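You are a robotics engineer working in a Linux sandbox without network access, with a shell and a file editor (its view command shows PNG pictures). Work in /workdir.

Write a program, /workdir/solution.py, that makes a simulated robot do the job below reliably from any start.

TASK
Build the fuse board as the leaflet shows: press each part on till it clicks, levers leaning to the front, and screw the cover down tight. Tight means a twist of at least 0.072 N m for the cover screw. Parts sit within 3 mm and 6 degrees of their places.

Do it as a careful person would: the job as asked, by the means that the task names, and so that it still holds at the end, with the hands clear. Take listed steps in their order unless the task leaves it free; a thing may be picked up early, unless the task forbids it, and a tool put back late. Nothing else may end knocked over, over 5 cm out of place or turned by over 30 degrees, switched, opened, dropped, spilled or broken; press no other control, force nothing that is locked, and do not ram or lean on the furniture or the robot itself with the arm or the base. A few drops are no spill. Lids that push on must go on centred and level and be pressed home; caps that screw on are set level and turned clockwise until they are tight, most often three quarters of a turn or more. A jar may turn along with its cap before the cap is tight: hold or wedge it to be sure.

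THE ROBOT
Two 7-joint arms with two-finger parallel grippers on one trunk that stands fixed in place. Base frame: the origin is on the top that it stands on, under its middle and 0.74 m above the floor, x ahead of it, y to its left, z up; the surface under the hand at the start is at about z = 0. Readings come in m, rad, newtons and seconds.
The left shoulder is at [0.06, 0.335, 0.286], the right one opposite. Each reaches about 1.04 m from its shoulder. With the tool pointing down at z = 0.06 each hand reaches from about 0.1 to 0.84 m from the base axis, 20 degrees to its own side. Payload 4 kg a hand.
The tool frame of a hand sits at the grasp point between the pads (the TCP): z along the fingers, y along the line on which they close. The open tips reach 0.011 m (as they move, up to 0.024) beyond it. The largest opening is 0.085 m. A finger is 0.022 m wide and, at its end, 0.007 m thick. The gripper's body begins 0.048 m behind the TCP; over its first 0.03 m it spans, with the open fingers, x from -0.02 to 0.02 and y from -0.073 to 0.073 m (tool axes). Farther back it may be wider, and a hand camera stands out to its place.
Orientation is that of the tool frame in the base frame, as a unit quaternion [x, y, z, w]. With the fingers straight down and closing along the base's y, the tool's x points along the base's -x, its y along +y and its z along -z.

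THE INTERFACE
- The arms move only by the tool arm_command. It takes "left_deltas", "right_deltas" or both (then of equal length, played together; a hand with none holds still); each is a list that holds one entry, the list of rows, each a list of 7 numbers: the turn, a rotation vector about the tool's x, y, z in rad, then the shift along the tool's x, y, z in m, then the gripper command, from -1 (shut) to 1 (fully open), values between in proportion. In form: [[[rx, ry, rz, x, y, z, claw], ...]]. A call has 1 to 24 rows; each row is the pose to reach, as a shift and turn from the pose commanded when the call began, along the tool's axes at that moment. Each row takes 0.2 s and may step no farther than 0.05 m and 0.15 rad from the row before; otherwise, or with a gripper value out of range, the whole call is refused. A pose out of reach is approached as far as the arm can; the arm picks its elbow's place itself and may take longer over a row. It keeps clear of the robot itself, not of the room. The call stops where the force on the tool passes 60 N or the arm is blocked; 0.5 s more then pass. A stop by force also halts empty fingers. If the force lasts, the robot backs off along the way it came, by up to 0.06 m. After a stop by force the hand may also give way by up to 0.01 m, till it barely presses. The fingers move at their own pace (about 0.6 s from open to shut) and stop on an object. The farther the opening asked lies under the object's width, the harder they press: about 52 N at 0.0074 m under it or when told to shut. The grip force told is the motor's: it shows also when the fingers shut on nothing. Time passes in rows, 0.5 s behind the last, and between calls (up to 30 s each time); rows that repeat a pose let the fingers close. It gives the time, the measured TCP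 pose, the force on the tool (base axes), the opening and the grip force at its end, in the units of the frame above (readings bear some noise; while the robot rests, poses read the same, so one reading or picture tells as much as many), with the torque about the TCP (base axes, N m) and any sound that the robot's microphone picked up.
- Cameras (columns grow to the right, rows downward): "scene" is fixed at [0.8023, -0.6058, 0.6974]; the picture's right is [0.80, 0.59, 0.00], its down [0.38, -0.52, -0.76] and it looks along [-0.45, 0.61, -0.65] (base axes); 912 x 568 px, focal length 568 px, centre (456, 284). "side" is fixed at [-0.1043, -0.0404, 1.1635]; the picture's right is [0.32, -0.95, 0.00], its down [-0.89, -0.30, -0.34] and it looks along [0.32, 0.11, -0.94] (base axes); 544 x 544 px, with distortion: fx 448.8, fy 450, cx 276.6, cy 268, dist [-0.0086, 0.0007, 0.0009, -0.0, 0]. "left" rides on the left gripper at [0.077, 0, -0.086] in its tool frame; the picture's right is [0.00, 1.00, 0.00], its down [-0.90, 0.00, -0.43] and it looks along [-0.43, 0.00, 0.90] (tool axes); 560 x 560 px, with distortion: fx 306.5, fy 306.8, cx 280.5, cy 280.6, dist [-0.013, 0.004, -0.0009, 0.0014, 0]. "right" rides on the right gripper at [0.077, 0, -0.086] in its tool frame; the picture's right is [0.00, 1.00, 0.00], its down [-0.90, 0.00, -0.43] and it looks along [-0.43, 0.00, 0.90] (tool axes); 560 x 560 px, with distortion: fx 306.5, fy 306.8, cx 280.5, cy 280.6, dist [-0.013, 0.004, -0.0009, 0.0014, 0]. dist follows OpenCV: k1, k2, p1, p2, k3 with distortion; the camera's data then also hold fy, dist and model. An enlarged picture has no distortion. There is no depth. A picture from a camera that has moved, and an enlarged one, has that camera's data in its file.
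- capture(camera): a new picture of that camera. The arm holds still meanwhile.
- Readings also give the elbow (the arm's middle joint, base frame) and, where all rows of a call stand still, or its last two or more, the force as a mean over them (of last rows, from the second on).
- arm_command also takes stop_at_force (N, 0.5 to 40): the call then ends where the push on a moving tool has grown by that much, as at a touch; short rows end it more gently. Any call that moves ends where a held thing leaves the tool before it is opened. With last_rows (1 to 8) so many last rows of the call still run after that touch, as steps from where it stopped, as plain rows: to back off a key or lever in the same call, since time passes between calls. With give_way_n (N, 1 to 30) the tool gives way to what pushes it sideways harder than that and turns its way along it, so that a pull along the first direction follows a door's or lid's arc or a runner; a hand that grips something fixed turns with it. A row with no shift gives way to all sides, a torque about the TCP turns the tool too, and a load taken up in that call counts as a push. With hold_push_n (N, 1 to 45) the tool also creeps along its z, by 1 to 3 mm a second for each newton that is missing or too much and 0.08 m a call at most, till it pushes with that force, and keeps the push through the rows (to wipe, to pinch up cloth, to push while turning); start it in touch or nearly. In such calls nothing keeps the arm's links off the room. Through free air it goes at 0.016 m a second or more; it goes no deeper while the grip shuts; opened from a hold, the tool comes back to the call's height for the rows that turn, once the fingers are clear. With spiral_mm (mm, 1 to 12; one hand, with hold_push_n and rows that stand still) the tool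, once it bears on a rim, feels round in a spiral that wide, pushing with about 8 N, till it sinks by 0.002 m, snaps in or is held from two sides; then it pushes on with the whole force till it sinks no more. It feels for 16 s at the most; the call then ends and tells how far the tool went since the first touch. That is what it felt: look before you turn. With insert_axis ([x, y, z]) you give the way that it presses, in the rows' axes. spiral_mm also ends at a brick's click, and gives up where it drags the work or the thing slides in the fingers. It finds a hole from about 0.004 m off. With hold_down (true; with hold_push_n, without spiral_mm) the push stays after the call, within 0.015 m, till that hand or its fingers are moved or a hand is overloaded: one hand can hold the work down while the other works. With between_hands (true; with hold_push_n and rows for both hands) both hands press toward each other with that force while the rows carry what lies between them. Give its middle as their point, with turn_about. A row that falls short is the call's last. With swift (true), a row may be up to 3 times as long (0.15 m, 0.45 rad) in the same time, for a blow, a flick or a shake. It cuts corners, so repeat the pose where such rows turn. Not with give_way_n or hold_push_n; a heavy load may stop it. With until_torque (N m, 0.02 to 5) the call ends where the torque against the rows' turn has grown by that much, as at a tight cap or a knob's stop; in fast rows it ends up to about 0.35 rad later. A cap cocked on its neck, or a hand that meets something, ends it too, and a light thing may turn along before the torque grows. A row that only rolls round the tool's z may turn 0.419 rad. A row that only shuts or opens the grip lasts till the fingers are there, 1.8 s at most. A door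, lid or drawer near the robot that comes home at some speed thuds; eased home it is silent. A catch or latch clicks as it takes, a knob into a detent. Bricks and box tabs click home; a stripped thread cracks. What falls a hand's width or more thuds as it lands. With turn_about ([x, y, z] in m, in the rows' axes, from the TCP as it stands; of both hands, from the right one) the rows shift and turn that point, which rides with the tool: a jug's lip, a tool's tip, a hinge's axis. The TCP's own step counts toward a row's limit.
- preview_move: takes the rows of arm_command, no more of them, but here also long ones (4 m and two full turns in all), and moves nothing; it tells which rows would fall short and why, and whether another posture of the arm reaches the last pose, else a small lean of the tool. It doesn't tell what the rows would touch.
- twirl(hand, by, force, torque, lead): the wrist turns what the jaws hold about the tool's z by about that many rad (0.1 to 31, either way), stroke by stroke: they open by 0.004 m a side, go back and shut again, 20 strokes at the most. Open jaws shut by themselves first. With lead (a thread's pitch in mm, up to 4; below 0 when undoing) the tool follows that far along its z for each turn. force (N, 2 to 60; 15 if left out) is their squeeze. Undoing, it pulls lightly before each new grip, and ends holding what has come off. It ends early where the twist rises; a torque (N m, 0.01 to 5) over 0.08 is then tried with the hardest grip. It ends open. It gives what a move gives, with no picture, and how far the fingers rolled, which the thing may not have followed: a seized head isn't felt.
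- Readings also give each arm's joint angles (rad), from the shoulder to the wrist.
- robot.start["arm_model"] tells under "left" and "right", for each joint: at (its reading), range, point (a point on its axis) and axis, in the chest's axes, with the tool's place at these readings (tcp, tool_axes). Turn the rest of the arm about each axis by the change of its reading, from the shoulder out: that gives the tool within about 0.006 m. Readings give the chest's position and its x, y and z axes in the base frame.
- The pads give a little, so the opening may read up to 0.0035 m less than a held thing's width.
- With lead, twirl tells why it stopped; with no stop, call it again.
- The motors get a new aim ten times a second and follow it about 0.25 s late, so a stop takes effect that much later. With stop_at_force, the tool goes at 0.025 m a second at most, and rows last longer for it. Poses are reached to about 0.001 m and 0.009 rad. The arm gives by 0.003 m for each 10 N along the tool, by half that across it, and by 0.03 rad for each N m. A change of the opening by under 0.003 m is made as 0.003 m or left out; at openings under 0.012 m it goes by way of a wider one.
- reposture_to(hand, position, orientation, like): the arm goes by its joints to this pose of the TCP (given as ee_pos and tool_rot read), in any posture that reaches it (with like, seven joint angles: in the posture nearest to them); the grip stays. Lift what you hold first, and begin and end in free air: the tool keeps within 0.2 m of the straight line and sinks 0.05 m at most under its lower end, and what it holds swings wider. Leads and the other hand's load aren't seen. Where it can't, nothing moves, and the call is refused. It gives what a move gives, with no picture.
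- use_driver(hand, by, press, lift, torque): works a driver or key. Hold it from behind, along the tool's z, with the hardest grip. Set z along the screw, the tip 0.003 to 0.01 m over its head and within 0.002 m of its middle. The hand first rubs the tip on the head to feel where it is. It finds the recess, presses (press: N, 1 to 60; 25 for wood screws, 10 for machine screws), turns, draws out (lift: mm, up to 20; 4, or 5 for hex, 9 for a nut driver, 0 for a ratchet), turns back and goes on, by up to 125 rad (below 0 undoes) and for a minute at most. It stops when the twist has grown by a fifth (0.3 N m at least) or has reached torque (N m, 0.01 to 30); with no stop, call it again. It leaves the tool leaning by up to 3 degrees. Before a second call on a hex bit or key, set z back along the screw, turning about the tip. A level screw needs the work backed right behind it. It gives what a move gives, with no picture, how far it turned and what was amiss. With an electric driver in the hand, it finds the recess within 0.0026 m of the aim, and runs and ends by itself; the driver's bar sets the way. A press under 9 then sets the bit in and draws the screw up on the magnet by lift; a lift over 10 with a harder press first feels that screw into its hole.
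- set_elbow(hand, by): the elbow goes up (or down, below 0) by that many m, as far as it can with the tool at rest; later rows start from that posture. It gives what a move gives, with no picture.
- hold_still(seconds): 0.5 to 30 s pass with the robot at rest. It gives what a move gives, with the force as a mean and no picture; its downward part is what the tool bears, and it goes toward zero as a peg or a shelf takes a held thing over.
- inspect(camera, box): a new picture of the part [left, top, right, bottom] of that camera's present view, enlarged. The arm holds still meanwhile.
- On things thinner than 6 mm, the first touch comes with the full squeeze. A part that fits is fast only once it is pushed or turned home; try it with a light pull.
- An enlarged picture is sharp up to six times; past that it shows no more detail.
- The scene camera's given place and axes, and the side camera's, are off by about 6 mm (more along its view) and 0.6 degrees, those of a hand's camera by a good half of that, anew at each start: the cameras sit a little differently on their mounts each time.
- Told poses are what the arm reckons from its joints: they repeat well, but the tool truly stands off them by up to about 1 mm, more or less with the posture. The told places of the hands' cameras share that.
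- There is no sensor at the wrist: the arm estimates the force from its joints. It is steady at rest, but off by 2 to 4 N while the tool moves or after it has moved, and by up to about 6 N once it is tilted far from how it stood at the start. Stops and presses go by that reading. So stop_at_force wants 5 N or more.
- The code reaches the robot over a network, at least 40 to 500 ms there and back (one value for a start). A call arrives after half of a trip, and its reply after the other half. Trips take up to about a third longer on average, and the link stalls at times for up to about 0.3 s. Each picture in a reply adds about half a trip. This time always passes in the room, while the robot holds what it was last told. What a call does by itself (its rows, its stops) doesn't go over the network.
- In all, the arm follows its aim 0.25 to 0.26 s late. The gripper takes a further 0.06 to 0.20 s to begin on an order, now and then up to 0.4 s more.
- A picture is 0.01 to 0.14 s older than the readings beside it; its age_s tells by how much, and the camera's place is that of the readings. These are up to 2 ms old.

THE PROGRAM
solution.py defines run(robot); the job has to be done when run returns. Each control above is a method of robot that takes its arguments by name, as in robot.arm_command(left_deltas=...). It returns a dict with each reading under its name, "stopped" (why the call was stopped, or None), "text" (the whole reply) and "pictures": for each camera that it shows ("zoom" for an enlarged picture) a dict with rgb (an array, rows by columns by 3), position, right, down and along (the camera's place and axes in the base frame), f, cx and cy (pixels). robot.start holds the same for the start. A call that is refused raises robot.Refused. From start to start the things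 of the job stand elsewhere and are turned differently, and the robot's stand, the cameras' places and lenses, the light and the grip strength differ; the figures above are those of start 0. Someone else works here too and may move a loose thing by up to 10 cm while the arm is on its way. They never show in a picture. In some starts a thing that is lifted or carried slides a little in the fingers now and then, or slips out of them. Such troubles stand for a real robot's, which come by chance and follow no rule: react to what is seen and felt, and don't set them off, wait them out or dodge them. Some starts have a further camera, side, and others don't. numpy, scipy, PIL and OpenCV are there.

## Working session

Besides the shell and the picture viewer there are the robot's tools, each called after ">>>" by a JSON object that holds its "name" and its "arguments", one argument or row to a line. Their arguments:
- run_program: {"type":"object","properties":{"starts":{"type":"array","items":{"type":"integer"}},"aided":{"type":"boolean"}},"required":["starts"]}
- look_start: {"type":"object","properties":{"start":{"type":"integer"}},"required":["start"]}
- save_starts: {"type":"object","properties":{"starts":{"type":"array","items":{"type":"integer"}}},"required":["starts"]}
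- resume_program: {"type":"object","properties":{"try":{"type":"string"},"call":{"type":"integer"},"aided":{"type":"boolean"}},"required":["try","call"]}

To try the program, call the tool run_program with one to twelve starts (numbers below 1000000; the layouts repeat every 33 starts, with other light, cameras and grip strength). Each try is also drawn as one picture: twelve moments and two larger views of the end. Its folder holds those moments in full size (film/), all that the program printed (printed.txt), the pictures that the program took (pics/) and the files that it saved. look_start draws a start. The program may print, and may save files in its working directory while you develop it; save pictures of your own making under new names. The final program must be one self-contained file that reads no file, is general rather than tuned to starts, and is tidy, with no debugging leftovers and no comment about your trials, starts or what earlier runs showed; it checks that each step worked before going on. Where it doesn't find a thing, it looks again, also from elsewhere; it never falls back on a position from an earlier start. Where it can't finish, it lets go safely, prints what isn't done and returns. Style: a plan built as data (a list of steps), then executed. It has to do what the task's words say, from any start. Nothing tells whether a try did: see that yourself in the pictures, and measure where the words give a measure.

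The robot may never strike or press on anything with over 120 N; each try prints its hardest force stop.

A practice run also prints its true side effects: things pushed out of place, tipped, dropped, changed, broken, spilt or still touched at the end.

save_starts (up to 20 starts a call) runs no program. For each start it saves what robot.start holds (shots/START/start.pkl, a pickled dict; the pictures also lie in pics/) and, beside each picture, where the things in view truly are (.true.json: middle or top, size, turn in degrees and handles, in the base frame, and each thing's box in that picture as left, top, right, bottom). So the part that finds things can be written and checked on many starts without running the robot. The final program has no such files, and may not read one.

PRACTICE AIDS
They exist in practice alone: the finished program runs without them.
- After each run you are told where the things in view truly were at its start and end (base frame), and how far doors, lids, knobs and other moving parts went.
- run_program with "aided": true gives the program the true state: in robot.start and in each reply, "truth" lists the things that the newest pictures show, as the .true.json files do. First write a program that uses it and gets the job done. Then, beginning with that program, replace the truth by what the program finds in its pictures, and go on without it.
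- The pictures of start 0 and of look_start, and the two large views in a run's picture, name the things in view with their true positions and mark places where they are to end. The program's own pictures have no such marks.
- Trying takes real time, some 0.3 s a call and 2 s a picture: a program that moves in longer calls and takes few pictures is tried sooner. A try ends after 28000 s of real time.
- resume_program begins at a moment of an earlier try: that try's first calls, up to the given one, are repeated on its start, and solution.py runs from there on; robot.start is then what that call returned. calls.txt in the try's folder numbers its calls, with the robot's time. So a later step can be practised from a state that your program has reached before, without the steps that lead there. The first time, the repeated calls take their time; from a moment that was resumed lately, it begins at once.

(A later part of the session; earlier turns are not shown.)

```bash
cd /workdir && cat src/i_scout.py
```

```text
# ---------------------------------------------------------------- looking

BOARD_TOP = 465                     # mm: how high the board at the back of the bench may be
WIDE_VIEWS = [                      # arm, camera's place, what it looks at, heading in degrees
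    (1, (0.35, -0.11, 0.572), (0.28, -0.1, 0), 15), (1, (0.47, -0.22, 0.59), (0.5, -0.22, 0), 10),
    (1, (0.37, -0.41, 0.572), (0.3, -0.38, 0), -15), (0, (0.36, 0.52, 0.572), (0.28, 0.53, 0), 25),
    (0, (0.46, 0.42, 0.59), (0.48, 0.42, 0), 10), (0, (0.35, 0.16, 0.572), (0.28, 0.15, 0), -20),
    (0, (0.55, 0.08, 0.6), (0.78, 0, 0), -20)]
FOUND = 0.33                        # the grade from which a sighting counts
TRUST = 0.08                        # by how much a new idea of a thing's pose has to beat the old one, or an odd way up a usual one
RAW_SPREAD = np.array([8 * MM, 8 * MM, 8 * MM, 0.02, 0.02, 0.04])       # the errors of a view before calibration
VIEW_SPREAD = np.array([1.5 * MM, 1.5 * MM, MM, 0.004, 0.004, 0.006])   # and after it
GRIP_SPREAD = np.array([3 * MM, 0.8 * MM, 3 * MM, 0.012, 0.1, 0.012])
PLACE_SPREAD = np.array([2 * MM, 1.5 * MM, 2 * MM, 0.015, 0.03, 0.015])
LOOSE_SPREAD = np.repeat([5 * MM, 0.15], 3)


class Scout:
    """Keeps the poses of the things up to date from the hands' pictures."""

    def __init__(self, planner, pilot):
        self.planner, self.pilot, self.box = planner, pilot, planner.box

    def look(self, arm, at=None, span=0.0):
        """A view from an arm's camera; enlarged to span around a point, if one is given."""
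        robot = [body for each in self.planner.arms for body in each.bodies()] + [(shape, np.eye(4)) for shape in mast_shapes()]
        return View(arm.picture(at, span), arm.pose @ arm.camera, arm.mount, robot)

    def vacant(self, thing, at, *without):
        """Whether a thing at a pose would be clear of all else that is known."""
        others = [(shape if thing.small else shape.envelope, T) for shape, T in self.planner.bodies(thing, *without)]
        twins = (np.linalg.norm((apply(at, shape.middle) - apply(T, shape.middle))[:2]) for shape, T in others if shape.radius < SMALL)
        return thing.shape.clearance(at[None], others, SNUG)[0] > -3.5 * MM and not (thing.small and any(far < 0.013 for far in twins))

    def note(self, thing, seen):
        thing.pose, thing.seen = seen.pose, seen
        for other in self.planner.things:
            if other.nest and other.nest[0] is thing:
                other.pose = seen.pose @ other.nest[1]
                other.sockets = (other.pose, *other.sockets[1:])

    def find(self, things, areas, views, fallen=True):
        """Searches areas (view, middle, span) for things and gives each its best sighting that is vacant. Tells those found."""
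        sightings, bodies = [], self.planner.bodies(*things)
        for view, middle, span in areas:
            plans = cache(partial(Plan, [view], middle=middle, span=span, bodies=bodies))
            for thing in things:
                for way_up, template in enumerate(thing.templates[:None if fallen else len(thing.rests)]):
                    known = [(thing.pose, TRUST)] if thing.pose is not None and thing.template_at(thing.pose) is template else []
                    likely = plans(template.cell).search(template, 8 if thing.small else 3)
                    for guess, trust in known + [(guess, 0) for _, guess in likely]:
                        gaps = (gap(guess, seen.pose) for _, seen, other in sightings if other is thing)
                        if self.vacant(thing, guess, *things) and not any(far < 2 * template.cell and angle < 0.12 for far, angle in gaps):
                            familiar = thing.pose is not None and np.linalg.norm(apply(guess, thing.shape.middle) - thing.middle) < 0.012
                            seen = examine(template, guess, views, bodies, 2 * template.cell, familiar)
                            sightings.append((seen.grade + trust - TRUST * (way_up >= len(thing.rests)), seen, thing))
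        missing = list(things)
        for _, seen, thing in sorted(sightings, key=lambda entry: -entry[0]):
            if thing in missing and seen.grade > FOUND and self.vacant(thing, seen.pose, *missing):
                self.note(thing, seen)
                missing.remove(thing)
        return [thing for thing in things if thing not in missing]

    def refine(self, thing, views):
        """Fits a thing that has been found more closely, and turns it round if its colours call for that and its edges allow it."""
        bodies = self.planner.bodies(thing)
        seen = examine(thing.seen.template, thing.pose, views, bodies)
        if template := thing.template_at(turned := thing.reversed(seen.pose)):
            old, new = (examine(*idea, views, bodies, familiar=False) for idea in ((seen.template, seen.pose), (template, turned)))
            if new.grade > old.grade + TRUST and new.support > old.support - TRUST / 2:
                seen = examine(template, turned, views, bodies)
        if seen.grade > FOUND:
            self.note(thing, seen)
        return seen

    def sight(self, thing, view, spread, reaches, aside=(0,)):
        """A fixed thing as one view shows it, with all the errors of that view: the best of the fits that start so many mm aside."""
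        starts, bodies = [nudge(thing.pose, step) for step in steps(x=aside, y=aside)], self.planner.bodies(thing)
        fits = (fit(thing.shape, start, [view], pose(start[:3, 3]), spread, reaches, bodies) for start in starts)
        return max(fits, key=lambda seen: seen.support)

    def calibrate(self, views):
        """Finds how the cameras truly sit on the hands, from (arm, view) of the box."""
        for reaches, aside in (((10, 6, 3, 2), (0, -8, 8)), ((3, 2, 1), (0, -3, 3)), ((2, 1), (0,))):
            fits = [(arm, view, self.sight(self.box, view, RAW_SPREAD, np.array(reaches) * MM, aside)) for arm, view in views
                    if view.shows(apply(self.box.pose, self.box.shape.vertices)).mean() > 0.6]
            sightings = [(arm.side, view.told, inv(view.pose) @ seen.pose, seen.doubt) for arm, view, seen in fits if seen.support > 0.45]
            self.box.pose = calibrate(self.box.pose, sightings, {arm.side: arm.mount for arm in self.planner.arms})

    def fence(self, floor, *solids):
        """Keeps the hands above a floor, and away from the mast and from solids in the frame of the box."""
        self.planner.floor = floor
        self.planner.fixtures = [(shape, np.eye(4)) for shape in mast_shapes()] + [(Shape([solid]), self.box.pose) for solid in solids]

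    def sweep(self):
        """Looks over the bench from high up, and finds the box. Gives (arm, view, what it looks at) for each picture."""
        arms, shots, boxes = self.planner.arms, [], []
        for arm in arms:
            arm.claw = FULL_OPENING
            arm.rise(max(BOARD_TOP * MM + 0.035 - arm.pose[2, 3], 0))
        self.fence(BOARD_TOP * MM - 0.01)
        for index, eye, target, heading in WIDE_VIEWS:
            if self.pilot.travel(arms[index], eye_pose(eye, target, heading * DEG)):
                shots.append((arms[index], view := self.look(arms[index]), np.array(target)))
                if self.find([self.box], [(view, np.array(target), 0.32)], [view]):
                    boxes.append(self.box.seen)
        if not boxes:
            raise Snag("the box isn't found")
        self.note(self.box, max(boxes, key=lambda seen: seen.grade * seen.shown))
        return shots

    def circle(self):
        """Looks at the box closely with each hand, from several sides. Gives (arm, view) for each picture."""
        shots = []
        for arm, angle in itertools.product(self.planner.arms, (-85, 85, 0)):
            bearing = math.atan2(*(self.box.middle - arm.chain.shoulder)[1::-1])
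            if self.pilot.overlook([arm], self.box.middle, 0.25, bearing + (angle + np.array([0, -15, 15])) * DEG):
                shots.append((arm, self.look(arm)))
        return shots

    def survey(self):
        """Calibrates the cameras on the box, finds all things, and fences off the board behind them and the wall at their side."""
        planner, shots = self.planner, self.sweep()
        self.fence(0.11, board := block("", both(1500), (420, 620), (0, BOARD_TOP)), block("", both(350), (190, 420), (0, 280)))
        self.calibrate(close := [shot[:2] for shot in shots] + self.circle())
        behind = apply(self.box.pose, (0, 0.32, 0.1))
        if arm := self.pilot.overlook(planner.arms, behind, 0.52):
            shots.append((arm, self.look(arm), behind))
        self.fence(0.3, board)
        views, areas = [view for _, view, *_ in close + shots[-1:]], [(view, target, 0.32) for _, view, target in shots]
        wanted = [thing for thing in planner.things if thing is not self.box and not thing.nest]
        leaflet, *others = sorted(wanted, key=lambda thing: -thing.shape.radius)
        if not self.find([leaflet], [(view, behind, 0.18) for view, *_ in areas[-4:]], views):
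            self.search(leaflet, behind)
        slid = (examine(leaflet.seen.template, nudge(leaflet.pose, step), views, planner.bodies(leaflet), 8 * MM)
                for step in steps(x=range(-72, 73, 12)))
        self.note(leaflet, max(slid, key=lambda seen: seen.grade))
        for group in (others[:1], others[1:]):
            self.find(group, areas, views, fallen=False)
        points = np.vstack([apply(thing.pose, (thing.bulk or thing.shape).vertices) for thing in planner.things if thing.pose is not None])
        points = apply(inv(self.box.pose), np.vstack([points, np.zeros(3), *(0.75 * arm.chain.shoulder for arm in planner.arms)]))
        planner.bench = ConvexHull(apply(self.box.pose, grid(*zip(points.min(0), points.max(0))))[:, :2]).equations
        left = points[:, 0].min() / MM - 150
        self.fence(0.0, board, block("", (left - 300, left), both(1500), (0, 1500)))
        for thing in others:
            if thing.pose is None:
                self.search(thing)
            else:
                self.refine(thing, views)

    def confirm(self, arm, thing, view):
        """Whether a thing that has just been found holds good together with a second picture, from aslant. A small one is enlarged."""
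        middle, radius, bodies = thing.middle, thing.shape.radius, self.planner.bodies(thing)
        zoom, avoided = ((middle, 0.04), 4 * unit(middle - view.pose[:3, 3])) if thing.small else ((), thing.pose[:3, 1])
        sights = [(sight, abs(sight @ avoided) + 3 * (not in_sight(middle - 0.2 * sight, middle[None], bodies)[0]))
                  for sight in sight_lines(35, 8)]
        views = [self.look(arm, *zoom) if zoom else view]
        if self.pilot.aim([arm], middle, 0.2 + 1.2 * radius, sights):
            views.append(self.look(arm, *zoom))
        thing.pose = None
        return bool(self.find([thing], [(each, middle, radius + 0.012) for each in views], views)) and thing.seen.grade > 1.3 * FOUND

    def rummage(self, thing, place, view):
        """Whether a thing is found around a place in any pose at all, in or on or against something. The view is from above."""
        shape, bodies, templates = thing.shape, self.planner.bodies(thing), thing.slanted()
        views = [view] + [self.look(arm) for arm in self.sides(place, 0.24 + shape.radius)]
        plan = Plan(views, 1.2 * templates[0].cell, place, 0.17, bodies)
        guesses = [(score, guess, template) for template in templates for height in np.arange(5, 96, 9) * MM
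                   for score, guess in plan.search(template, 2, height)]

        def resting(at, slack):
            return abs(min(shape.clearance(at[None], bodies, 2 * slack)[0], shape.lowest(at))) < slack

        likely = (entry for entry in sorted(guesses, key=lambda entry: -entry[0]) if resting(entry[1], 8 * MM))
        fits = ((template, fit(shape, guess, views, pose(apply(guess, shape.middle)), LOOSE_SPREAD, np.array([7, 4, 2, 1.5]) * MM, bodies))
                for _, guess, template in itertools.islice(likely, 40))
        sightings = (examine(template, seen.pose, views, bodies) for template, seen in fits if resting(seen.pose, 4 * MM))
        best = max(sightings, key=lambda seen: seen.grade, default=None)
        thing.pose, thing.seen = best and best.pose, None
        return bool(best) and best.grade > 1.4 * FOUND

    def spy(self, thing, place, fallen=False):
        """Whether a lost thing is found around a place. The hands keep high enough to pass over it."""
        planner, floor = self.planner, self.planner.floor
        planner.floor, found = max(floor, 0.09), False
        with suppress(Snag):
            if arm := self.pilot.overlook([arm for arm in planner.arms if not arm.load], place, 0.28 + 1.2 * thing.shape.radius):
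                self.review(view := self.look(arm), thing)
                found = self.find([thing], [(view, place, 0.22)], [view]) and self.confirm(arm, thing, view) \
                    or fallen and self.rummage(thing, place, view)
        planner.floor, thing.pose = floor, thing.pose if found else None
        return found

    def search(self, thing, start=None):
        """Looks for a thing: in its sockets, then near to start or to where it was last, then from many places."""
        if start is None:
            known = [each.middle for each in self.planner.things if each.pose is not None]
            start = np.median(known, axis=0) if thing.pose is None else thing.middle
        thing.pose = thing.nest = None
        caught = (self.stands(thing, at) if thing.small else np.linalg.norm((at[:3, 3] - start)[:2]) < 0.06 and self.sits(thing, at)
                  for at in thing.sockets)
        fallen = thing.home is not None and not thing.small
        if any(caught) or self.spy(thing, start * (1, 1, 0) + 0.02 * Z, fallen) or fallen and self.spy(thing, self.box.middle, fallen):
            return
        places, bench = grid(*(np.arange(low, high, 0.2) for low, high in BENCH.T), [0.02]), self.planner.bench
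        if bench is not None:
            places = places[(places[:, :2] @ bench[:, :2].T + bench[:, 2]).max(1) < 0.12]
        places = places[np.argsort(np.linalg.norm(places - start, axis=1))]
        if not any(self.spy(thing, place) for place in [*places, *places[:16] + (0.07, 0.07, 0)]):
            raise Stuck(f"the {thing.name} can't be found")

    def sides(self, point, distance):
        """Brings an idle hand's camera to see a point from three sides in turn. Yields the arm each time."""
        idle = [arm for arm in self.planner.arms if not arm.load]
        for side in np.split(sight_lines(35, 12), 3):
            if arm := self.pilot.aim(idle, point, distance, [(sight, 0.0) for sight in side]):
                yield arm

    def sits(self, thing, at):
        """Whether a part is seen to have fallen into its place, or nearly so."""
        def ranked(guesses):
            return sorted((examine(thing.template_at(at), guess, views, bodies) for guess in guesses), key=lambda seen: -seen.grade)

        thing.pose, thing.seen, bodies = at, None, self.planner.bodies(thing)
        views = [self.look(arm) for arm in self.sides(thing.middle, 0.22 + thing.shape.radius)]
        poses = [seen.pose for seen in ranked(nudge(at, step) for step in steps(x=range(-12, 13, 6), z=range(0, 19, 3)))[:5]]
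        for spread in (2 * PLACE_SPREAD, PLACE_SPREAD):
            poses = [best_fit(thing.shape, each, views, each @ pose(thing.shape.middle), spread, steps(), bodies).pose for each in poses]
        thing.pose = next((seen.pose for seen in ranked(poses) if seen.grade > 1.3 * FOUND), None)
        return thing.pose is not None

    def stands(self, thing, at, arm=None):
        """Whether a small thing is seen to stand in a hole: by an arm from where that is, or else from other sides."""
        thing.pose, thing.seen, middle = at, None, apply(at, thing.shape.middle)
        arms = itertools.chain([arm] if arm else [], self.sides(middle, 0.22))
        aslant = (each for each in arms if unit(apply(each.pose, CAMERA) - middle)[2] < 0.94)
        for error, support in (self.centre(each, thing.shape, at) for each in aslant):
            if support > 0.53 and np.linalg.norm(error[:3, 3]) < 3 * MM:
                return True
        thing.pose = None
        return False

    def review(self, view, *without):
        """Checks the loose things that a view shows, and follows those that have been moved."""
        for thing in self.planner.things:
            followed = thing.loose and thing.seen and thing.pose is not None and not thing.small and thing not in without
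            if followed and view.shows(thing.middle[None])[0]:
                here = examine(thing.seen.template, thing.pose, [view], self.planner.bodies(thing))
                if here.shown > 0.7 and here.grade < 0.7 * FOUND:
                    before = thing.seen
                    if self.find([thing], [(view, thing.middle, 0.13)], [view]) and thing.seen.grade < 1.5 * FOUND:
                        self.note(thing, before)

    def respot(self, arm, thing):
        """Looks anew at a thing on the bench, or at one that stands on another. Tells whether it is in the picture."""
        view = self.look(arm)
        self.review(view, thing)
        if thing.seen and not thing.small:
            return bool(self.find([thing], [(view, thing.middle, 0.12)], [view])) and self.refine(thing, [view]).shown > 0.4
        if thing.nest:
            self.refine(thing.nest[0], [view])
        if thing.small:
            view = self.look(arm, thing.middle, 0.04)
        seen = self.sight(thing, view, VIEW_SPREAD * (1, 1, 0, 0, 0, 0), (2 * MM, MM, MM / 2))
        thing.pose = seen.pose
        return seen.support > 0.35

    def centre(self, arm, shape, at):
        """Finds a small round thing at a known height. Gives its shift from a pose, and how well the view bears that out."""
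        view = self.look(arm, apply(at, shape.middle), 0.03)
        seen = best_fit(shape, at, [view], pose(at[:3, 3]), np.array([1.5, 1.5, 0, 0, 0, 0]) * MM, steps(x=(-2, 0, 2), y=(-2, 0, 2)), ())
        return seen.pose @ inv(at), seen.support

    def sense_load(self, arm, view):
        """Finds how a held thing sits between the pads. Tells how well the view bears that out."""
        thing = arm.load
        settle = partial(best_fit, thing.shape, thing.pose, [view], arm.pads, GRIP_SPREAD, bodies=self.planner.bodies(thing))
        seen = settle(steps())
        for enough, slides, pitches in ((0.76, (-5, 0, 5), (0,)), (0.58, range(-14, 15, 7), range(-24, 25, 12))):
            if seen.support < enough and (slid := settle(steps(x=slides, z=slides, pitch=pitches))).support > seen.support + 0.12:
                seen = slid
        kept, turned = (fit(thing.shape, at, [view], arm.pads, GRIP_SPREAD / 3, (1.5 * MM, MM), self.planner.bodies(thing))
                        for at in (seen.pose, thing.reversed(seen.pose)))
        if max(seen.support, kept.support) + 0.06 < turned.support > 0.66:
            seen = turned
        arm.hold(thing, replace(arm.grip, pose=inv(seen.pose) @ arm.pose))
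        return seen.support

    def anchor(self, view, thing):
        """Shifts a view so that a fixed thing shows where it is known to be. Gives the shift; None if too little of it shows."""
        seen = self.sight(thing, view, VIEW_SPREAD, (4 * MM, 2 * MM, MM, MM / 2))
        if seen.support < 0.4 or np.linalg.det(seen.doubt) > np.prod(VIEW_SPREAD ** 2) / 500:
            return None
        view.told = (error := thing.pose @ inv(seen.pose)) @ view.told
        return error

    def gauge(self, holder, views, anchor):
        """Fits a held thing as views show it against a fixed one. The first view is the holder's."""
        thing, errors = holder.load, [self.anchor(view, anchor) for view in views]
        own = np.eye(4) if errors[0] is None else errors[0]
        seen = best_fit(thing.shape, own @ thing.pose, [view for view, error in zip(views, errors) if error is not None], own @ holder.pads,
                        PLACE_SPREAD, [*steps(x=(0, -3, 3)), *steps(z=(-3, 3))], self.planner.bodies(thing))
        if own is errors[0]:
            holder.hold(thing, replace(holder.grip, pose=inv(seen.pose) @ own @ holder.pose))
        return seen
```

```bash
cd /workdir && cat src/f_arm.py src/z_plan.py tools/devrun.py
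```

```text
# ---------------------------------------------------------------- one arm of the robot

ROW_SHIFT, ROW_TURN = 0.042, 0.13
CALL_SHIFT, CALL_TURN = 0.45, 1.5   # beyond these, the rows of one call get too inexact
PARKED = np.array([12 * DEG, 0.25, 0, 1.0, 0, 1.3, 0])
PADDING, WIDE_PADDING = 12, 35      # mm round an arm's links, out of which the robot keeps its other arm: mostly, and at the most
GIVE = 0.3 * MM                     # how far the arm gives for each newton
FELL_SHORT = "it fell short"


class Snag(Exception):
    """Something went otherwise than planned; the step can be taken up again from how things now stand."""


class Balk(Snag):
    """The robot doesn't take an arm where it is sent."""


class Stuck(Exception):
    """The job can't be finished."""


class Arm:
    def __init__(self, robot, side):
        self.robot, self.side = robot, side
        start = robot.start
        self.chain = Chain(start["arm_model"][side], pose(start["chest position"], np.array(start["chest axes"]).T))
        self.shapes = {padding: link_shapes(self.chain, padding) for padding in (0, PADDING, WIDE_PADDING)}
        self.outward = np.sign(self.chain.shoulder[1])
        self.parked = PARKED * self.chain.signs * np.where(np.arange(7) == 0, self.outward, 1)
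        self.mount = np.zeros(6)
        self.load = self.grip = None
        self.errand, self.shunned = None, []    # where it was last sent; and (pose, cost) where that went wrong
        self.claw, self.heard = FULL_OPENING, ""
        self.read(start)
        self.lens = start["pictures"][side]
        axes = np.column_stack([self.lens[name] for name in ("right", "down", "along")])
        self.camera = inv(self.pose) @ pose(self.lens["position"], Rotation.from_matrix(axes).as_matrix())

    def read(self, reply):
        self.pose = pose(reply[self.side + "_ee_pos"], Rotation.from_quat(reply[self.side + "_tool_rot"]).as_matrix())
        self.q = np.array(reply[self.side + "_joint angles"])
        self.force, self.torque = np.array(reply[self.side + "_ft_force"]), np.array(reply[self.side + "_wrist_torque"])
        self.opening, self.squeeze = reply[self.side + "_opening"] / MM, reply[self.side + "_gripper_force"]
        self.heard += str(reply.get("heard") or "")
        if self.load:
            self.load.pose = self.pose @ inv(self.grip.pose)
        return reply

    def call(self, control, **arguments):
        try:
            return self.read(getattr(self.robot, control)(**arguments))
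        except self.robot.Refused as refusal:
            raise Snag(f"{control} was refused: {refusal}") from refusal

    def hold(self, thing, grip):
        self.load, self.grip = thing, grip
        if thing:
            thing.pose = self.pose @ inv(grip.pose)

    @property
    def pads(self):
        """The tool's frame, moved to where the pads hold."""
        return self.pose @ shift(z=(fingertip(self.grip.width) - 8) * MM)

    def grips(self, grip):
        """Whether the fingers press on something that is as wide as a grip."""
        return self.squeeze > 8 and -4.5 < self.opening - grip.width < 3

    def links(self, q, padding=0):
        """The arm's links as bodies, for one posture or for many."""
        frames = self.chain.links(q)
        return list(zip(self.shapes[padding], (np.eye(4), *(frames[..., joint, :, :] for joint in (1, 3, 5)))))

    def bodies(self, padding=0):
        return [(gripper_shape(round(np.clip(self.opening, 0, FULL_OPENING))), self.pose), *self.links(self.q, padding)]

    def step(self, steps, **options):
        """One call, with a row for each step from the present aim. Tells why it was stopped on the way, if it was."""
        rows = np.array([[*rotvec(step), *step[:3, 3], 2 * self.claw / FULL_OPENING - 1] for step in steps])
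        return self.call("arm_command", **{self.side + "_deltas": [rows.tolist()]}, **options)["stopped"]

    def play(self, poses, **options):
        """The same through any number of poses."""
        stopped, poses = None, list(poses)
        while poses and not stopped:
            poses[:1] = line(self.pose, poses[0], ROW_SHIFT + 3 * MM, ROW_TURN + 0.008)
            near = list(itertools.takewhile(lambda T: np.all(np.less(gap(self.pose, T), (CALL_SHIFT, CALL_TURN))), poses[:24]))
            stopped = self.step(inv(self.pose) @ np.array(near), **options)
            if not stopped and np.any(np.greater(gap(self.pose, near[-1]), (0.02, 0.1))):
                stopped = FELL_SHORT
            poses = poses[len(near):]
        return stopped

    def run(self, poses):
        """A move through free air, which has to arrive."""
        for rows in (poses, poses[-1:]):
            if stopped := self.play(rows):
                raise (Balk if stopped is FELL_SHORT else Snag)(f"the {self.side} arm was stopped: {stopped}")
            if np.all(np.less(gap(self.pose, poses[-1]), (4 * MM, 0.04))):
                return
        raise Balk(f"the {self.side} arm fell short")

    def jostled(self, resting):
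        """Whether something pushes the tool from the side."""
        return np.linalg.norm((self.force - resting)[:2]) > 5

    def trim(self, goal, resting):
        """Works off what the joints' friction leaves of a move, unless something is in the way."""
        for _ in range(4):
            if np.abs(self.pose - goal)[:2, 3].max() > 0.35 * MM and not self.jostled(resting):
                self.play([goal])

    def go(self, goal, step=0.025):
        self.run(line(self.pose, goal, step))

    def feel(self, goal, force, step=4 * MM):
        """Moves toward goal slowly. Tells whether the tool met something on the way."""
        return bool(self.play(line(self.pose, goal, step), stop_at_force=force))

    def bear(self, push, resting, place=None):
        """Shifts the aim so that the force on the tool, over what it read at rest, comes nearer to a push straight down on a place."""
        stray = 0 if place is None else (self.pose[:3, 3] - place) * (1, 1, 0)
        self.play([pose((self.force - resting - push * Z) * GIVE - 0.7 * stray) @ self.pose])

    def ease(self, resting):
        """Lets a downward push go, without leaving the place."""
        for _ in range(6):
            if self.force[2] - resting[2] > 4:
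                self.bear(0, resting)

    def seek(self, force, width):
        """Presses straight down, and feels round in a spiral where it doesn't sink."""
        self.play([self.pose] * 2, hold_push_n=force, spiral_mm=width, insert_axis=(-self.pose[2, :3]).tolist())

    def roll(self, angle, **options):
        """Turns the load clockwise about its own z, as seen from above."""
        angles = np.linspace(0, angle, math.ceil(abs(angle) / 0.14) + 1)[1:]
        return self.step([inv(self.grip.pose) @ turn(-Z * each) @ self.grip.pose for each in angles], **options)

    def rise(self, height):
        """Goes straight up, also from where it presses on something."""
        self.play(line(self.pose, raised(self.pose, height), 0.015))

    def set_claw(self, opening):
        self.claw = min(opening, FULL_OPENING)
        self.play([self.pose] * 2)

    def reposture(self, goal, posture):
        self.call("reposture_to", hand=self.side, position=goal[:3, 3].tolist(), like=posture.tolist(),
                  orientation=Rotation.from_matrix(goal[:3, :3]).as_quat().tolist())

    def picture(self, point=None, span=0.0):
        """A new picture of the hand's camera: whole, or enlarged to a span on each side of a point."""
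        if point is None:
            return self.robot.capture(camera=self.side)["pictures"][self.side]
        whole = View(self.lens, self.pose @ self.camera, self.mount)
        half = np.clip(span / whole.grain(point), whole.size / 12, whole.size / 2)
        middle = np.clip(whole.project(point), half, whole.size - half)
        return self.robot.inspect(camera=self.side, box=[round(v) for v in (*middle - half, *middle + half)])["pictures"]["zoom"]


# ---------------------------------------------------------------- the plan

MODULES = {"isolator": "red", "surge module": "orange", "earth leakage trip": "black", "purple breaker": "purple",
           "blue breaker": "blue", "grey breaker": "grey", "yellow breaker": "yellow", "green breaker": "green", "blank": "dark"}
HOLES = {"left": (-SCREW_X, 0, COVER_TOP), "right": (SCREW_X, 0, COVER_TOP)}
INTO_TRAY = [(0, 0, 60), (0, 0, 10)]
ONTO_RAIL = [(-5, 0, 92), (-5, 0, 30), (-0.2, 0, 25), (0, 0, 11)]
TRIES = 10


def make_things():
    holder = Thing("screw holder", holder_shape((-HOLDER_X, HOLDER_X)), [UPRIGHT], bulk=holder_shape(), loose=False, part=False)
    return [Thing("box", box_shape(), [UPRIGHT], loose=False),
            holder, screw("first screw", holder, -HOLDER_X), screw("second screw", holder, HOLDER_X),
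            Thing("leaflet", leaflet_shape(), [shift(y=-95 * MM)], bulk=leaflet_bulk(), loose=False, part=False),
            *itertools.starmap(module, MODULES.items()), bar("green bar", "green"), bar("blue bar", "blue"), busbar(), cover(), driver()]


def make_plan():
    """The steps in the leaflet's order: a label, what to do, and with what. Places are in mm in the frame of the box."""
    plan = [("find everything", Fitter.survey, {})]
    plan += [(f"press on the {name}", Fitter.press_on, dict(name=name, place=(x, TRAY_Y, 30.5), way=INTO_TRAY, twins=[UPRIGHT, HALF_TURN]))
             for name, x in (("green bar", -TRAY_X), ("blue bar", TRAY_X))]
    plan += [(f"press on the {name}", Fitter.press_on, dict(name=name, place=(SLOTS[colour][0], RAIL_Y, 9), way=ONTO_RAIL))
             for name, colour in MODULES.items()]
    plan += [("press on the busbar", Fitter.press_on, dict(name="busbar", place=(-27, -52, 51.5), way=[(0, 0, 50), (0, 0, 12)])),
             ("put on the cover", Fitter.put_on_cover, dict(name="cover", place=(0, 0, 40), way=[(0, 0, 62), (0, 0, 38)]))]
    plan += [(f"set a screw in the {side} hole", Fitter.set_screw, dict(hole=hole, way=[(0, 0, 40), (0, 0, 12)]))
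             for side, hole in HOLES.items()]
    plan += [(f"tighten the screw on the {side}", Fitter.tighten, dict(hole=hole, way=[(0, 0, 28), (0, 0, 9)]))
             for side, hole in HOLES.items()]
    return plan + [("put the screwdriver back", Fitter.put_back, dict(name="screwdriver")), ("take the hands away", Fitter.withdraw, {})]


def carry_out(fitter, action, arguments):
    """Does one step, taking it up again after each snag."""
    fitter.planner.care, fitter.planner.padding = 1.0, PADDING
    for arm in fitter.arms:
        arm.errand, arm.shunned = None, []
    for attempt in range(TRIES):
        try:
            if attempt:
                fitter.hands.take_stock()
            return action(fitter, **arguments)
        except Snag as snag:
            print(f"  {snag}")
    raise Stuck("it went wrong too often")


def run(robot):
    fitter, plan = Fitter(robot, make_things()), make_plan()
    for index, (label, action, arguments) in enumerate(plan):
        print(label)
        try:
            carry_out(fitter, action, arguments)
        except Exception as reason:
            fitter.give_up()
            print(f"Stopped: {reason}. Not done: {'; '.join(step[0] for step in plan[index:])}.")
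            return
    print("The fuse board is built.")


# ================================================================ development harness
import pickle as _pk, time as _tm, os as _os, sys as _sys, traceback as _tb, builtins as _bi, resource as _rs
_CFG = eval(open('/workdir/tmp/cfg.txt').read())
_LOG = open('trace.txt', 'w'); _ST = dict(calls=0, t=0.0, pic=None, truth={}, fitter=None); _VIEWS = []
np.set_printoptions(precision=1, suppress=True, linewidth=200)
def _t(*a): _bi.print(f"[{_ST['calls']} {_ST['t']:.0f}s]", *a, file=_LOG, flush=True)
def print(*a):
    _t('##', *a)
    if _CFG.get('echo'): _bi.print(*a)
class _Spy:
    def __init__(s, r): s.r, s.Refused, s.start = r, r.Refused, r.start
    def __getattr__(s, n):
        def f(**k):
            _ST['calls'] += 1
            if _ST['calls'] > _CFG.get('maxcalls', 1e9): raise ZeroDivisionError('maxcalls')
            o = getattr(s.r, n)(**k); _ST['t'] = o.get('time_s', _ST['t'])
            for t in o.get('truth') or []: _ST['truth'][t['name']] = t
            side = k.get('hand') or k.get('camera') or ('left' if 'left_deltas' in k else 'right')
            if side not in ('left', 'right'): return o
            _ST.setdefault('tz', []).append(o.get(side + '_wrist_torque', [0] * 3)[2])
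            rows = k.get(side + '_deltas', [[]])[0]
            extra = [l for l in o['text'].split('\n') if not l.startswith(('left_', 'right_', 'chest', 'time_s', 'left j', 'right j'))]
            if n not in ('capture', 'inspect'):
                _t(' ', side[0], n.replace('arm_command', 'mv'), len(rows), {a: b for a, b in k.items() if a not in ('left_deltas', 'right_deltas', 'hand', 'position', 'orientation', 'like')} or '',
                   np.array(o[side + '_ee_pos']) * 1000, 'F', np.array(o[side + '_ft_force']), 'op %.1f' % (o[side + '_opening'] * 1000), 'g', o[side + '_gripper_force'], *(['Tz %.2f' % o[side + '_wrist_torque'][2]] if 'hold_push_n' in k else []),
                   *(['q', np.array(o[side + '_joint angles'])] if len(rows) > 6 and not k.get('stop_at_force') or not rows else []), *extra)
            return o
        return f
def _wrap(cls, name, after):
    old = getattr(cls, name)
    def new(self, *a, **k):
        t = _tm.process_time(); r = old(self, *a, **k); after(self, r, _tm.process_time() - t, *a, **k); return r
    setattr(cls, name, new)
def _state(f):
    return dict(things={t.name: (t.pose, t.loose, t.seen and (t.seen.grade, next(i for i, x in enumerate(t.templates) if x is t.seen.template), t.seen.shown), t.nest is not None, t.home, t.sockets) for t in f.planner.things},
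                arms=[(a.mount.copy(), a.load and a.load.name, a.grip and vars(a.grip), a.claw, a.pose, a.q, a.opening) for a in f.arms], bench=f.planner.bench,
                fix=[(s.vertices, T) for s, T in f.planner.fixtures[2:]], calls=_ST['calls'], extra={k: v for k, v in vars(f).items() if isinstance(v, (dict, set)) and k != 'things'})
def _restore(f, S):
    for t in f.planner.things:
        t.pose, t.loose, s, nest, t.home, t.sockets = S['things'][t.name]; t.nest = t.nest if nest else None
        t.seen = s and Sighting(s[0], t.pose, t.templates[s[1]], s[2])
    for a, (m, load, grip, claw, *_) in zip(f.arms, S['arms']):
        a.mount[:] = m; a.claw = claw; a.load = load and f.things[load]; a.grip = grip and Grip(**grip)
    f.planner.bench = S['bench']; f.planner.fixtures += [(Shape([('', v)]), T) for v, T in S['fix']]; _ST['calls'] = S['calls']; vars(f).update(S.get('extra', {}))
def _looked(self, v, dt, arm, *a, **k):
    _t('  look', arm.side, len(_VIEWS)); _VIEWS.append(0)
    pic = dict(v.picture, rgb=cv2.imencode('.png', v.picture['rgb'])[1])
    _pk.dump(dict(pic=pic, side=arm.side, state=_state(_ST['fitter']), truth=dict(_ST['truth'])), open('views/%03d.pkl' % (len(_VIEWS) - 1), 'wb'))
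def _found(self, r, dt, things, *a, **k): _t('  find %.1fs' % dt, *[f"{t.name}:{t.seen.grade:.2f}@{t.middle * 1000}" if t in r else t.name + ':NONE' for t in things])
def _sensed(self, r, dt, arm, *a, **k):
    near = min(arm.load.grips, key=lambda g: np.dot(gap(g.pose, arm.grip.pose), (1, .03))); D = inv(near.pose @ shift(z=.02)) @ arm.grip.pose @ shift(z=.02)
    _t('  in hand %.1fs' % dt, arm.load.name, 'support %.2f' % r, D[:3, 3] * 1000, rotvec(D) / DEG)
_wrap(Scout, 'look', _looked); _wrap(Scout, 'find', _found); _wrap(Scout, 'sense_load', _sensed)
_wrap(Scout, 'anchor', lambda s, r, dt, v, t: _ST.setdefault('anch', []).append('None' if r is None else str((apply(r, t.middle) - t.middle) @ t.pose[:3, :3] * 1000)))
_oldinit = Landing.__init__
def _init(self, *a, **k): _ST['L'] = self; _oldinit(self, *a, **k); _t('  helper', self.helper and (self.helper.side, (self.helper.pose[:3, 2] @ self.target[:3, :3]).round(1)))
Landing.__init__ = _init
def _gauged(s, r, dt, holder, views, anchor):
    thing = holder.load
    T = _ST['L'].target if 'L' in _ST else thing.pose; B = s.box.pose[:3, :3]; tr = _ST['truth'].get(_TN.get(thing.name, thing.name))
    _t('  gauge' if holder else '## seat', '%.2f' % r.support, (r.pose - T)[:3, 3] @ B * 1000, rotvec(r.pose @ inv(T)) @ B / DEG, 'anch', *_ST.pop('anch', []),
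       *(['true', (tr['centre'] - apply(T, thing.shape.middle)) @ B * 1000] if tr else []))
_TN = {'green bar': 'green terminal bar', 'blue bar': 'blue terminal bar', 'isolator': 'main isolator', 'blank': 'blank module', 'cover': 'fuse board cover', 'screwdriver': 'green screwdriver'}
_wrap(Scout, 'gauge', _gauged)
def _seated(s, r, dt):
    B = s.scout.box.pose[:3, :3]; tr = _ST['truth'].get('fuse board cover')
    _t('## seat', (s.thing.pose - s.target)[:3, 3] @ B * 1000, rotvec(s.thing.pose @ inv(s.target)) @ B / DEG, *(['true', (tr['centre'] - apply(s.target, s.thing.shape.middle)) @ B * 1000] if tr else []))
_wrap(Landing, 'check_seat', _seated)
_wrap(Landing, 'touch', lambda s, r, dt, *a: _t('## touched' if s.thing.name == 'cover' else '  touched', '%.1f' % (s.height * 1000)))
_wrap(Scout, 'sight', lambda s, r, dt, t, v, sp, *a: sp[2] == 0 and _t('  sight', t.name, '%.2f' % r.support))
_wrap(Scout, 'sits', lambda s, r, dt, t, at: _t('## sits', t.name, r, *([(t.pose - at)[:3, 3] @ s.box.pose[:3, :3] * 1000, rotvec(t.pose @ inv(at)) @ s.box.pose[:3, :3] / DEG] if r else [])))
def _rummaged(s, r, dt, t, place, view):
    tr = _ST['truth'].get(_TN.get(t.name, t.name)); B = inv(s.box.pose)
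    _t('## rummage', t.name, r, 'view', len(_VIEWS) - 1, '%.0fs' % dt, *([apply(B, t.middle) * 1000, 'up', (t.pose[2, :3] * 10).round(), 'grade %.2f' % _ST.get('best', 0)] if t.pose is not None else []), *(['true', apply(B, tr['centre']) * 1000] if tr else []))
_oldrum, _oldex = Scout.rummage, examine
def examine(*a, **k): r = _oldex(*a, **k); _ST['best'] = max(_ST.get('best', 0), r.grade); return r
def _rum(self, *a): _ST['best'] = 0; return _oldrum(self, *a)
Scout.rummage = _rum; _wrap(Scout, 'rummage', _rummaged)
_wrap(Hands, 'drag', lambda s, r, dt, t: _t('## dragged', t.name, '%.0fs' % dt))
_wrap(Scout, 'centre', lambda s, r, dt, *a: _t('  centre', r[0][:3, 3] * 1000, '%.2f' % r[1]))
_wrap(Winder, 'stroke', lambda s, r, dt, *a: _t('  stroke %.0f' % (r[0] / DEG), r[1], 'seats', len(s.seats), 'tip', (s.tip - s.head) * 1000, 'head', round((s.head[2] - s.top) * 1000, 1), 'recess', (s.recess() - s.head)[:2] * 1000))
_wrap(Winder, 'push', lambda s, r, dt, n: n > 2 and _t('  landed', (s.tip - s.head) * 1000))
_wrap(Winder, 'wind', lambda s, r, dt, *a: _t('## wound', len(s.twists), 'max %.2f' % (max(_ST['tz'][-4:]) - np.median(s.twists))))
_wrap(Scout, 'calibrate', lambda s, r, dt, *a: _t('  cal', s.box.pose[:2, 3] * 1000, *[a.mount * 1000 for a in s.planner.arms]))
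_wrap(Planner, 'route', lambda s, r, dt, *a: (r is None or dt > 1.5) and _t('  route %.1fs' % dt, 'NONE' if r is None else len(r)))
_wrap(Hands, 'approach', lambda s, r, dt, *a: _t('  approach %.1fs' % dt, r and (r[0].side, r[1].width, round(r[1].cost, 2), round(math.degrees(math.acos(min(1, -r[0].pose[2, 2])))))))
_DROP = dict(_CFG.get('drop', {}))
def _drop(arm):
    name = arm.load.name; _DROP[name] -= 1
    if _ST['start'] in _CFG.get('aside', ()):
        pl = _ST['fitter'].planner; rng = np.random.default_rng(_ST['start'] + _ST['calls'])
        for _ in range(30):
            goal = shift(*rng.normal(0, 0.06, 2), 0.03) @ arm.pose
            if gap(goal, arm.pose)[0] > 0.06 and _ST['fitter'].pilot.drive(arm, goal): break
    if _ST['start'] in _CFG.get('near', ()):
        rng = np.random.default_rng(_ST['start'] + _ST['calls']); a = rng.uniform(0, 6.28); r = rng.uniform(0.003, 0.010)
        arm.play([shift(r * math.cos(a), r * math.sin(a), 0) @ arm.pose])
    arm.set_claw(arm.opening + 8); arm.set_claw(0)
    raise Snag(f'INJECTED drop of {name}')
_oldcheck = Hands.check_load
def _check(self, arm):
    if _DROP.get(arm.load.name, 0) > 0 and _sys._getframe(1).f_code.co_name == (lambda d: d.get(_ST['start'], 'pick') if isinstance(d, dict) else d)(_CFG.get('dropat', 'pick')): _drop(arm)
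    return _oldcheck(self, arm)
Hands.check_load = _check
_FALL = {}; _THROW = None
class _Fell(Exception): pass
_olddescend = Landing.descend
def _descend(self):
    if not _FALL:
        _FALL.update({'_': 0}, **_CFG.get('fall', {}).get(_ST['start'], {}))
    if _THROW is None: globals()['_THROW'] = dict(_CFG.get('throw', {}).get(_ST['start'], {}))
    if _THROW.get(self.thing.name, 0) > 0:
        _THROW[self.thing.name] -= 1; arm, name = self.arm, self.thing.name; rng = np.random.default_rng(_ST['start'] * 1000 + _ST['calls']); B = self.scout.box.pose
        self.hands.pilot.park(self.hands.planner.other(arm))
        for _ in range(30):
            off = (apply(B, (rng.uniform(-100, 100) * MM, rng.uniform(-50, 30) * MM, 0)) - self.thing.middle) * (1, 1, 0) * rng.uniform(0.2, 1) + 0.012 * Z
            goal = pose(off + arm.pose[:3, 3]) @ turn(Z * rng.normal(0, 0.3)) @ pose(rotation=arm.pose[:3, :3]) @ turn(Y * rng.normal(0, 0.25))
            if self.hands.pilot.drive(arm, goal): break
        arm.set_claw(arm.opening + 8); arm.set_claw(0)
        raise Snag(f'INJECTED throw of {name}')
    h = _FALL.pop(self.thing.name, None)
    if h is None: return _olddescend(self)
    arm, way, name = self.arm, self.berth.way, self.thing.name
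    self.locate(); arm.go(pose(way[0]) @ self.tool); arm.trim(pose(way[0]) @ self.tool, self.resting)
    off = np.array([np.interp(h * MM, [0, *way[::-1, 2]], [0, *way[::-1, k]]) for k in range(3)])
    for o in [*(w for w in way[1:] if w[2] > h * MM), off]: arm.feel(pose(o) @ self.tool, TOUCH)
    arm.heard = ''; arm.set_claw(arm.opening + 3.5); arm.play([arm.pose] * 2); arm.set_claw(0); self.leave()
    for a in (arm, self.helper):
        if a: self.scout.look(a)
    B = self.scout.box.pose[:3, :3]; tr = _ST['truth'].get(_TN.get(name, name))
    _t('## FELL', name, h, 'op %.1f' % arm.opening, repr(arm.heard), 'view', len(_VIEWS) - 1, *([(tr['centre'] - apply(self.target, self.thing.shape.middle)) @ B * 1000, {k: v for k, v in tr.items() if 'turn' in k or 'size' in k}] if tr else []))
    if _CFG.get('recover'): raise Snag(f'INJECTED fall of {name}')
    arm.hold(None, None); arm.set_claw(40); self.thing.pose, self.thing.loose, self.thing.seen = self.target, False, None
    raise _Fell()
Landing.descend = _descend
def _carry(*a):
    with suppress(_Fell): carry_out(*a)
def run(robot):
    _os.makedirs('views', exist_ok=True); t0 = _tm.time(); spy = _Spy(robot); first = 0; start = _ST['start'] = int(_os.getcwd().split('start')[-1])
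    if 'resume' in _CFG:
        d, first = _CFG['resume']; spy.start = {**_pk.load(open(f'/workdir/runs/{d}/start.pkl', 'rb')), **{k: v for k, v in robot.start.items() if k != 'pictures'}}
    _pk.dump(_pk.load(open(f'/workdir/runs/{d}/start.pkl', 'rb')) if first else dict(robot.start), open('start.pkl', 'wb'))
    f = _ST['fitter'] = Fitter(spy, make_things()); plan = make_plan(); snags = 0
    if first:
        o = _pk.load(open('start.pkl', 'rb'))
        for a in f.arms: a.camera = Arm(type('R', (), dict(start=o)), a.side).camera
        _restore(f, _pk.load(open(f'/workdir/runs/{d}/state{first}.pkl', 'rb')))
    try:
        if 'exp' in _CFG: return experiment(f, robot)
        if 'lost' in _CFG:
            t = f.things[_CFG['lost'][0]]; t.pose = shift(*_CFG['lost'][1]); t.sockets = ()
            for a in f.arms: a.claw = a.opening
            f.scout.search(t); t.sockets = (shift(.225, .342, .006),)
        for i, (label, action, arguments) in enumerate(plan):
            if i < first: continue
            _pk.dump(_state(f), open(f'state{i}.pkl', 'wb'))
            if i not in _CFG.get('steps', range(99)): continue
            if i >= _CFG.get('until', 99): break
            print('STEP', i, label); _carry(f, action, arguments)
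        _t('## END')
    except Stuck as e:
        _t('## STUCK', e); _bi.print('STUCK', e)
        if hasattr(f, 'give_up'): f.give_up()
    except Exception: _t('## CRASH', _tb.format_exc()); _bi.print('CRASH')
    _t('## cpu %.0f wall %.0f mem %d' % (_tm.process_time(), _tm.time() - t0, _rs.getrusage(0).ru_maxrss // 1024))
```

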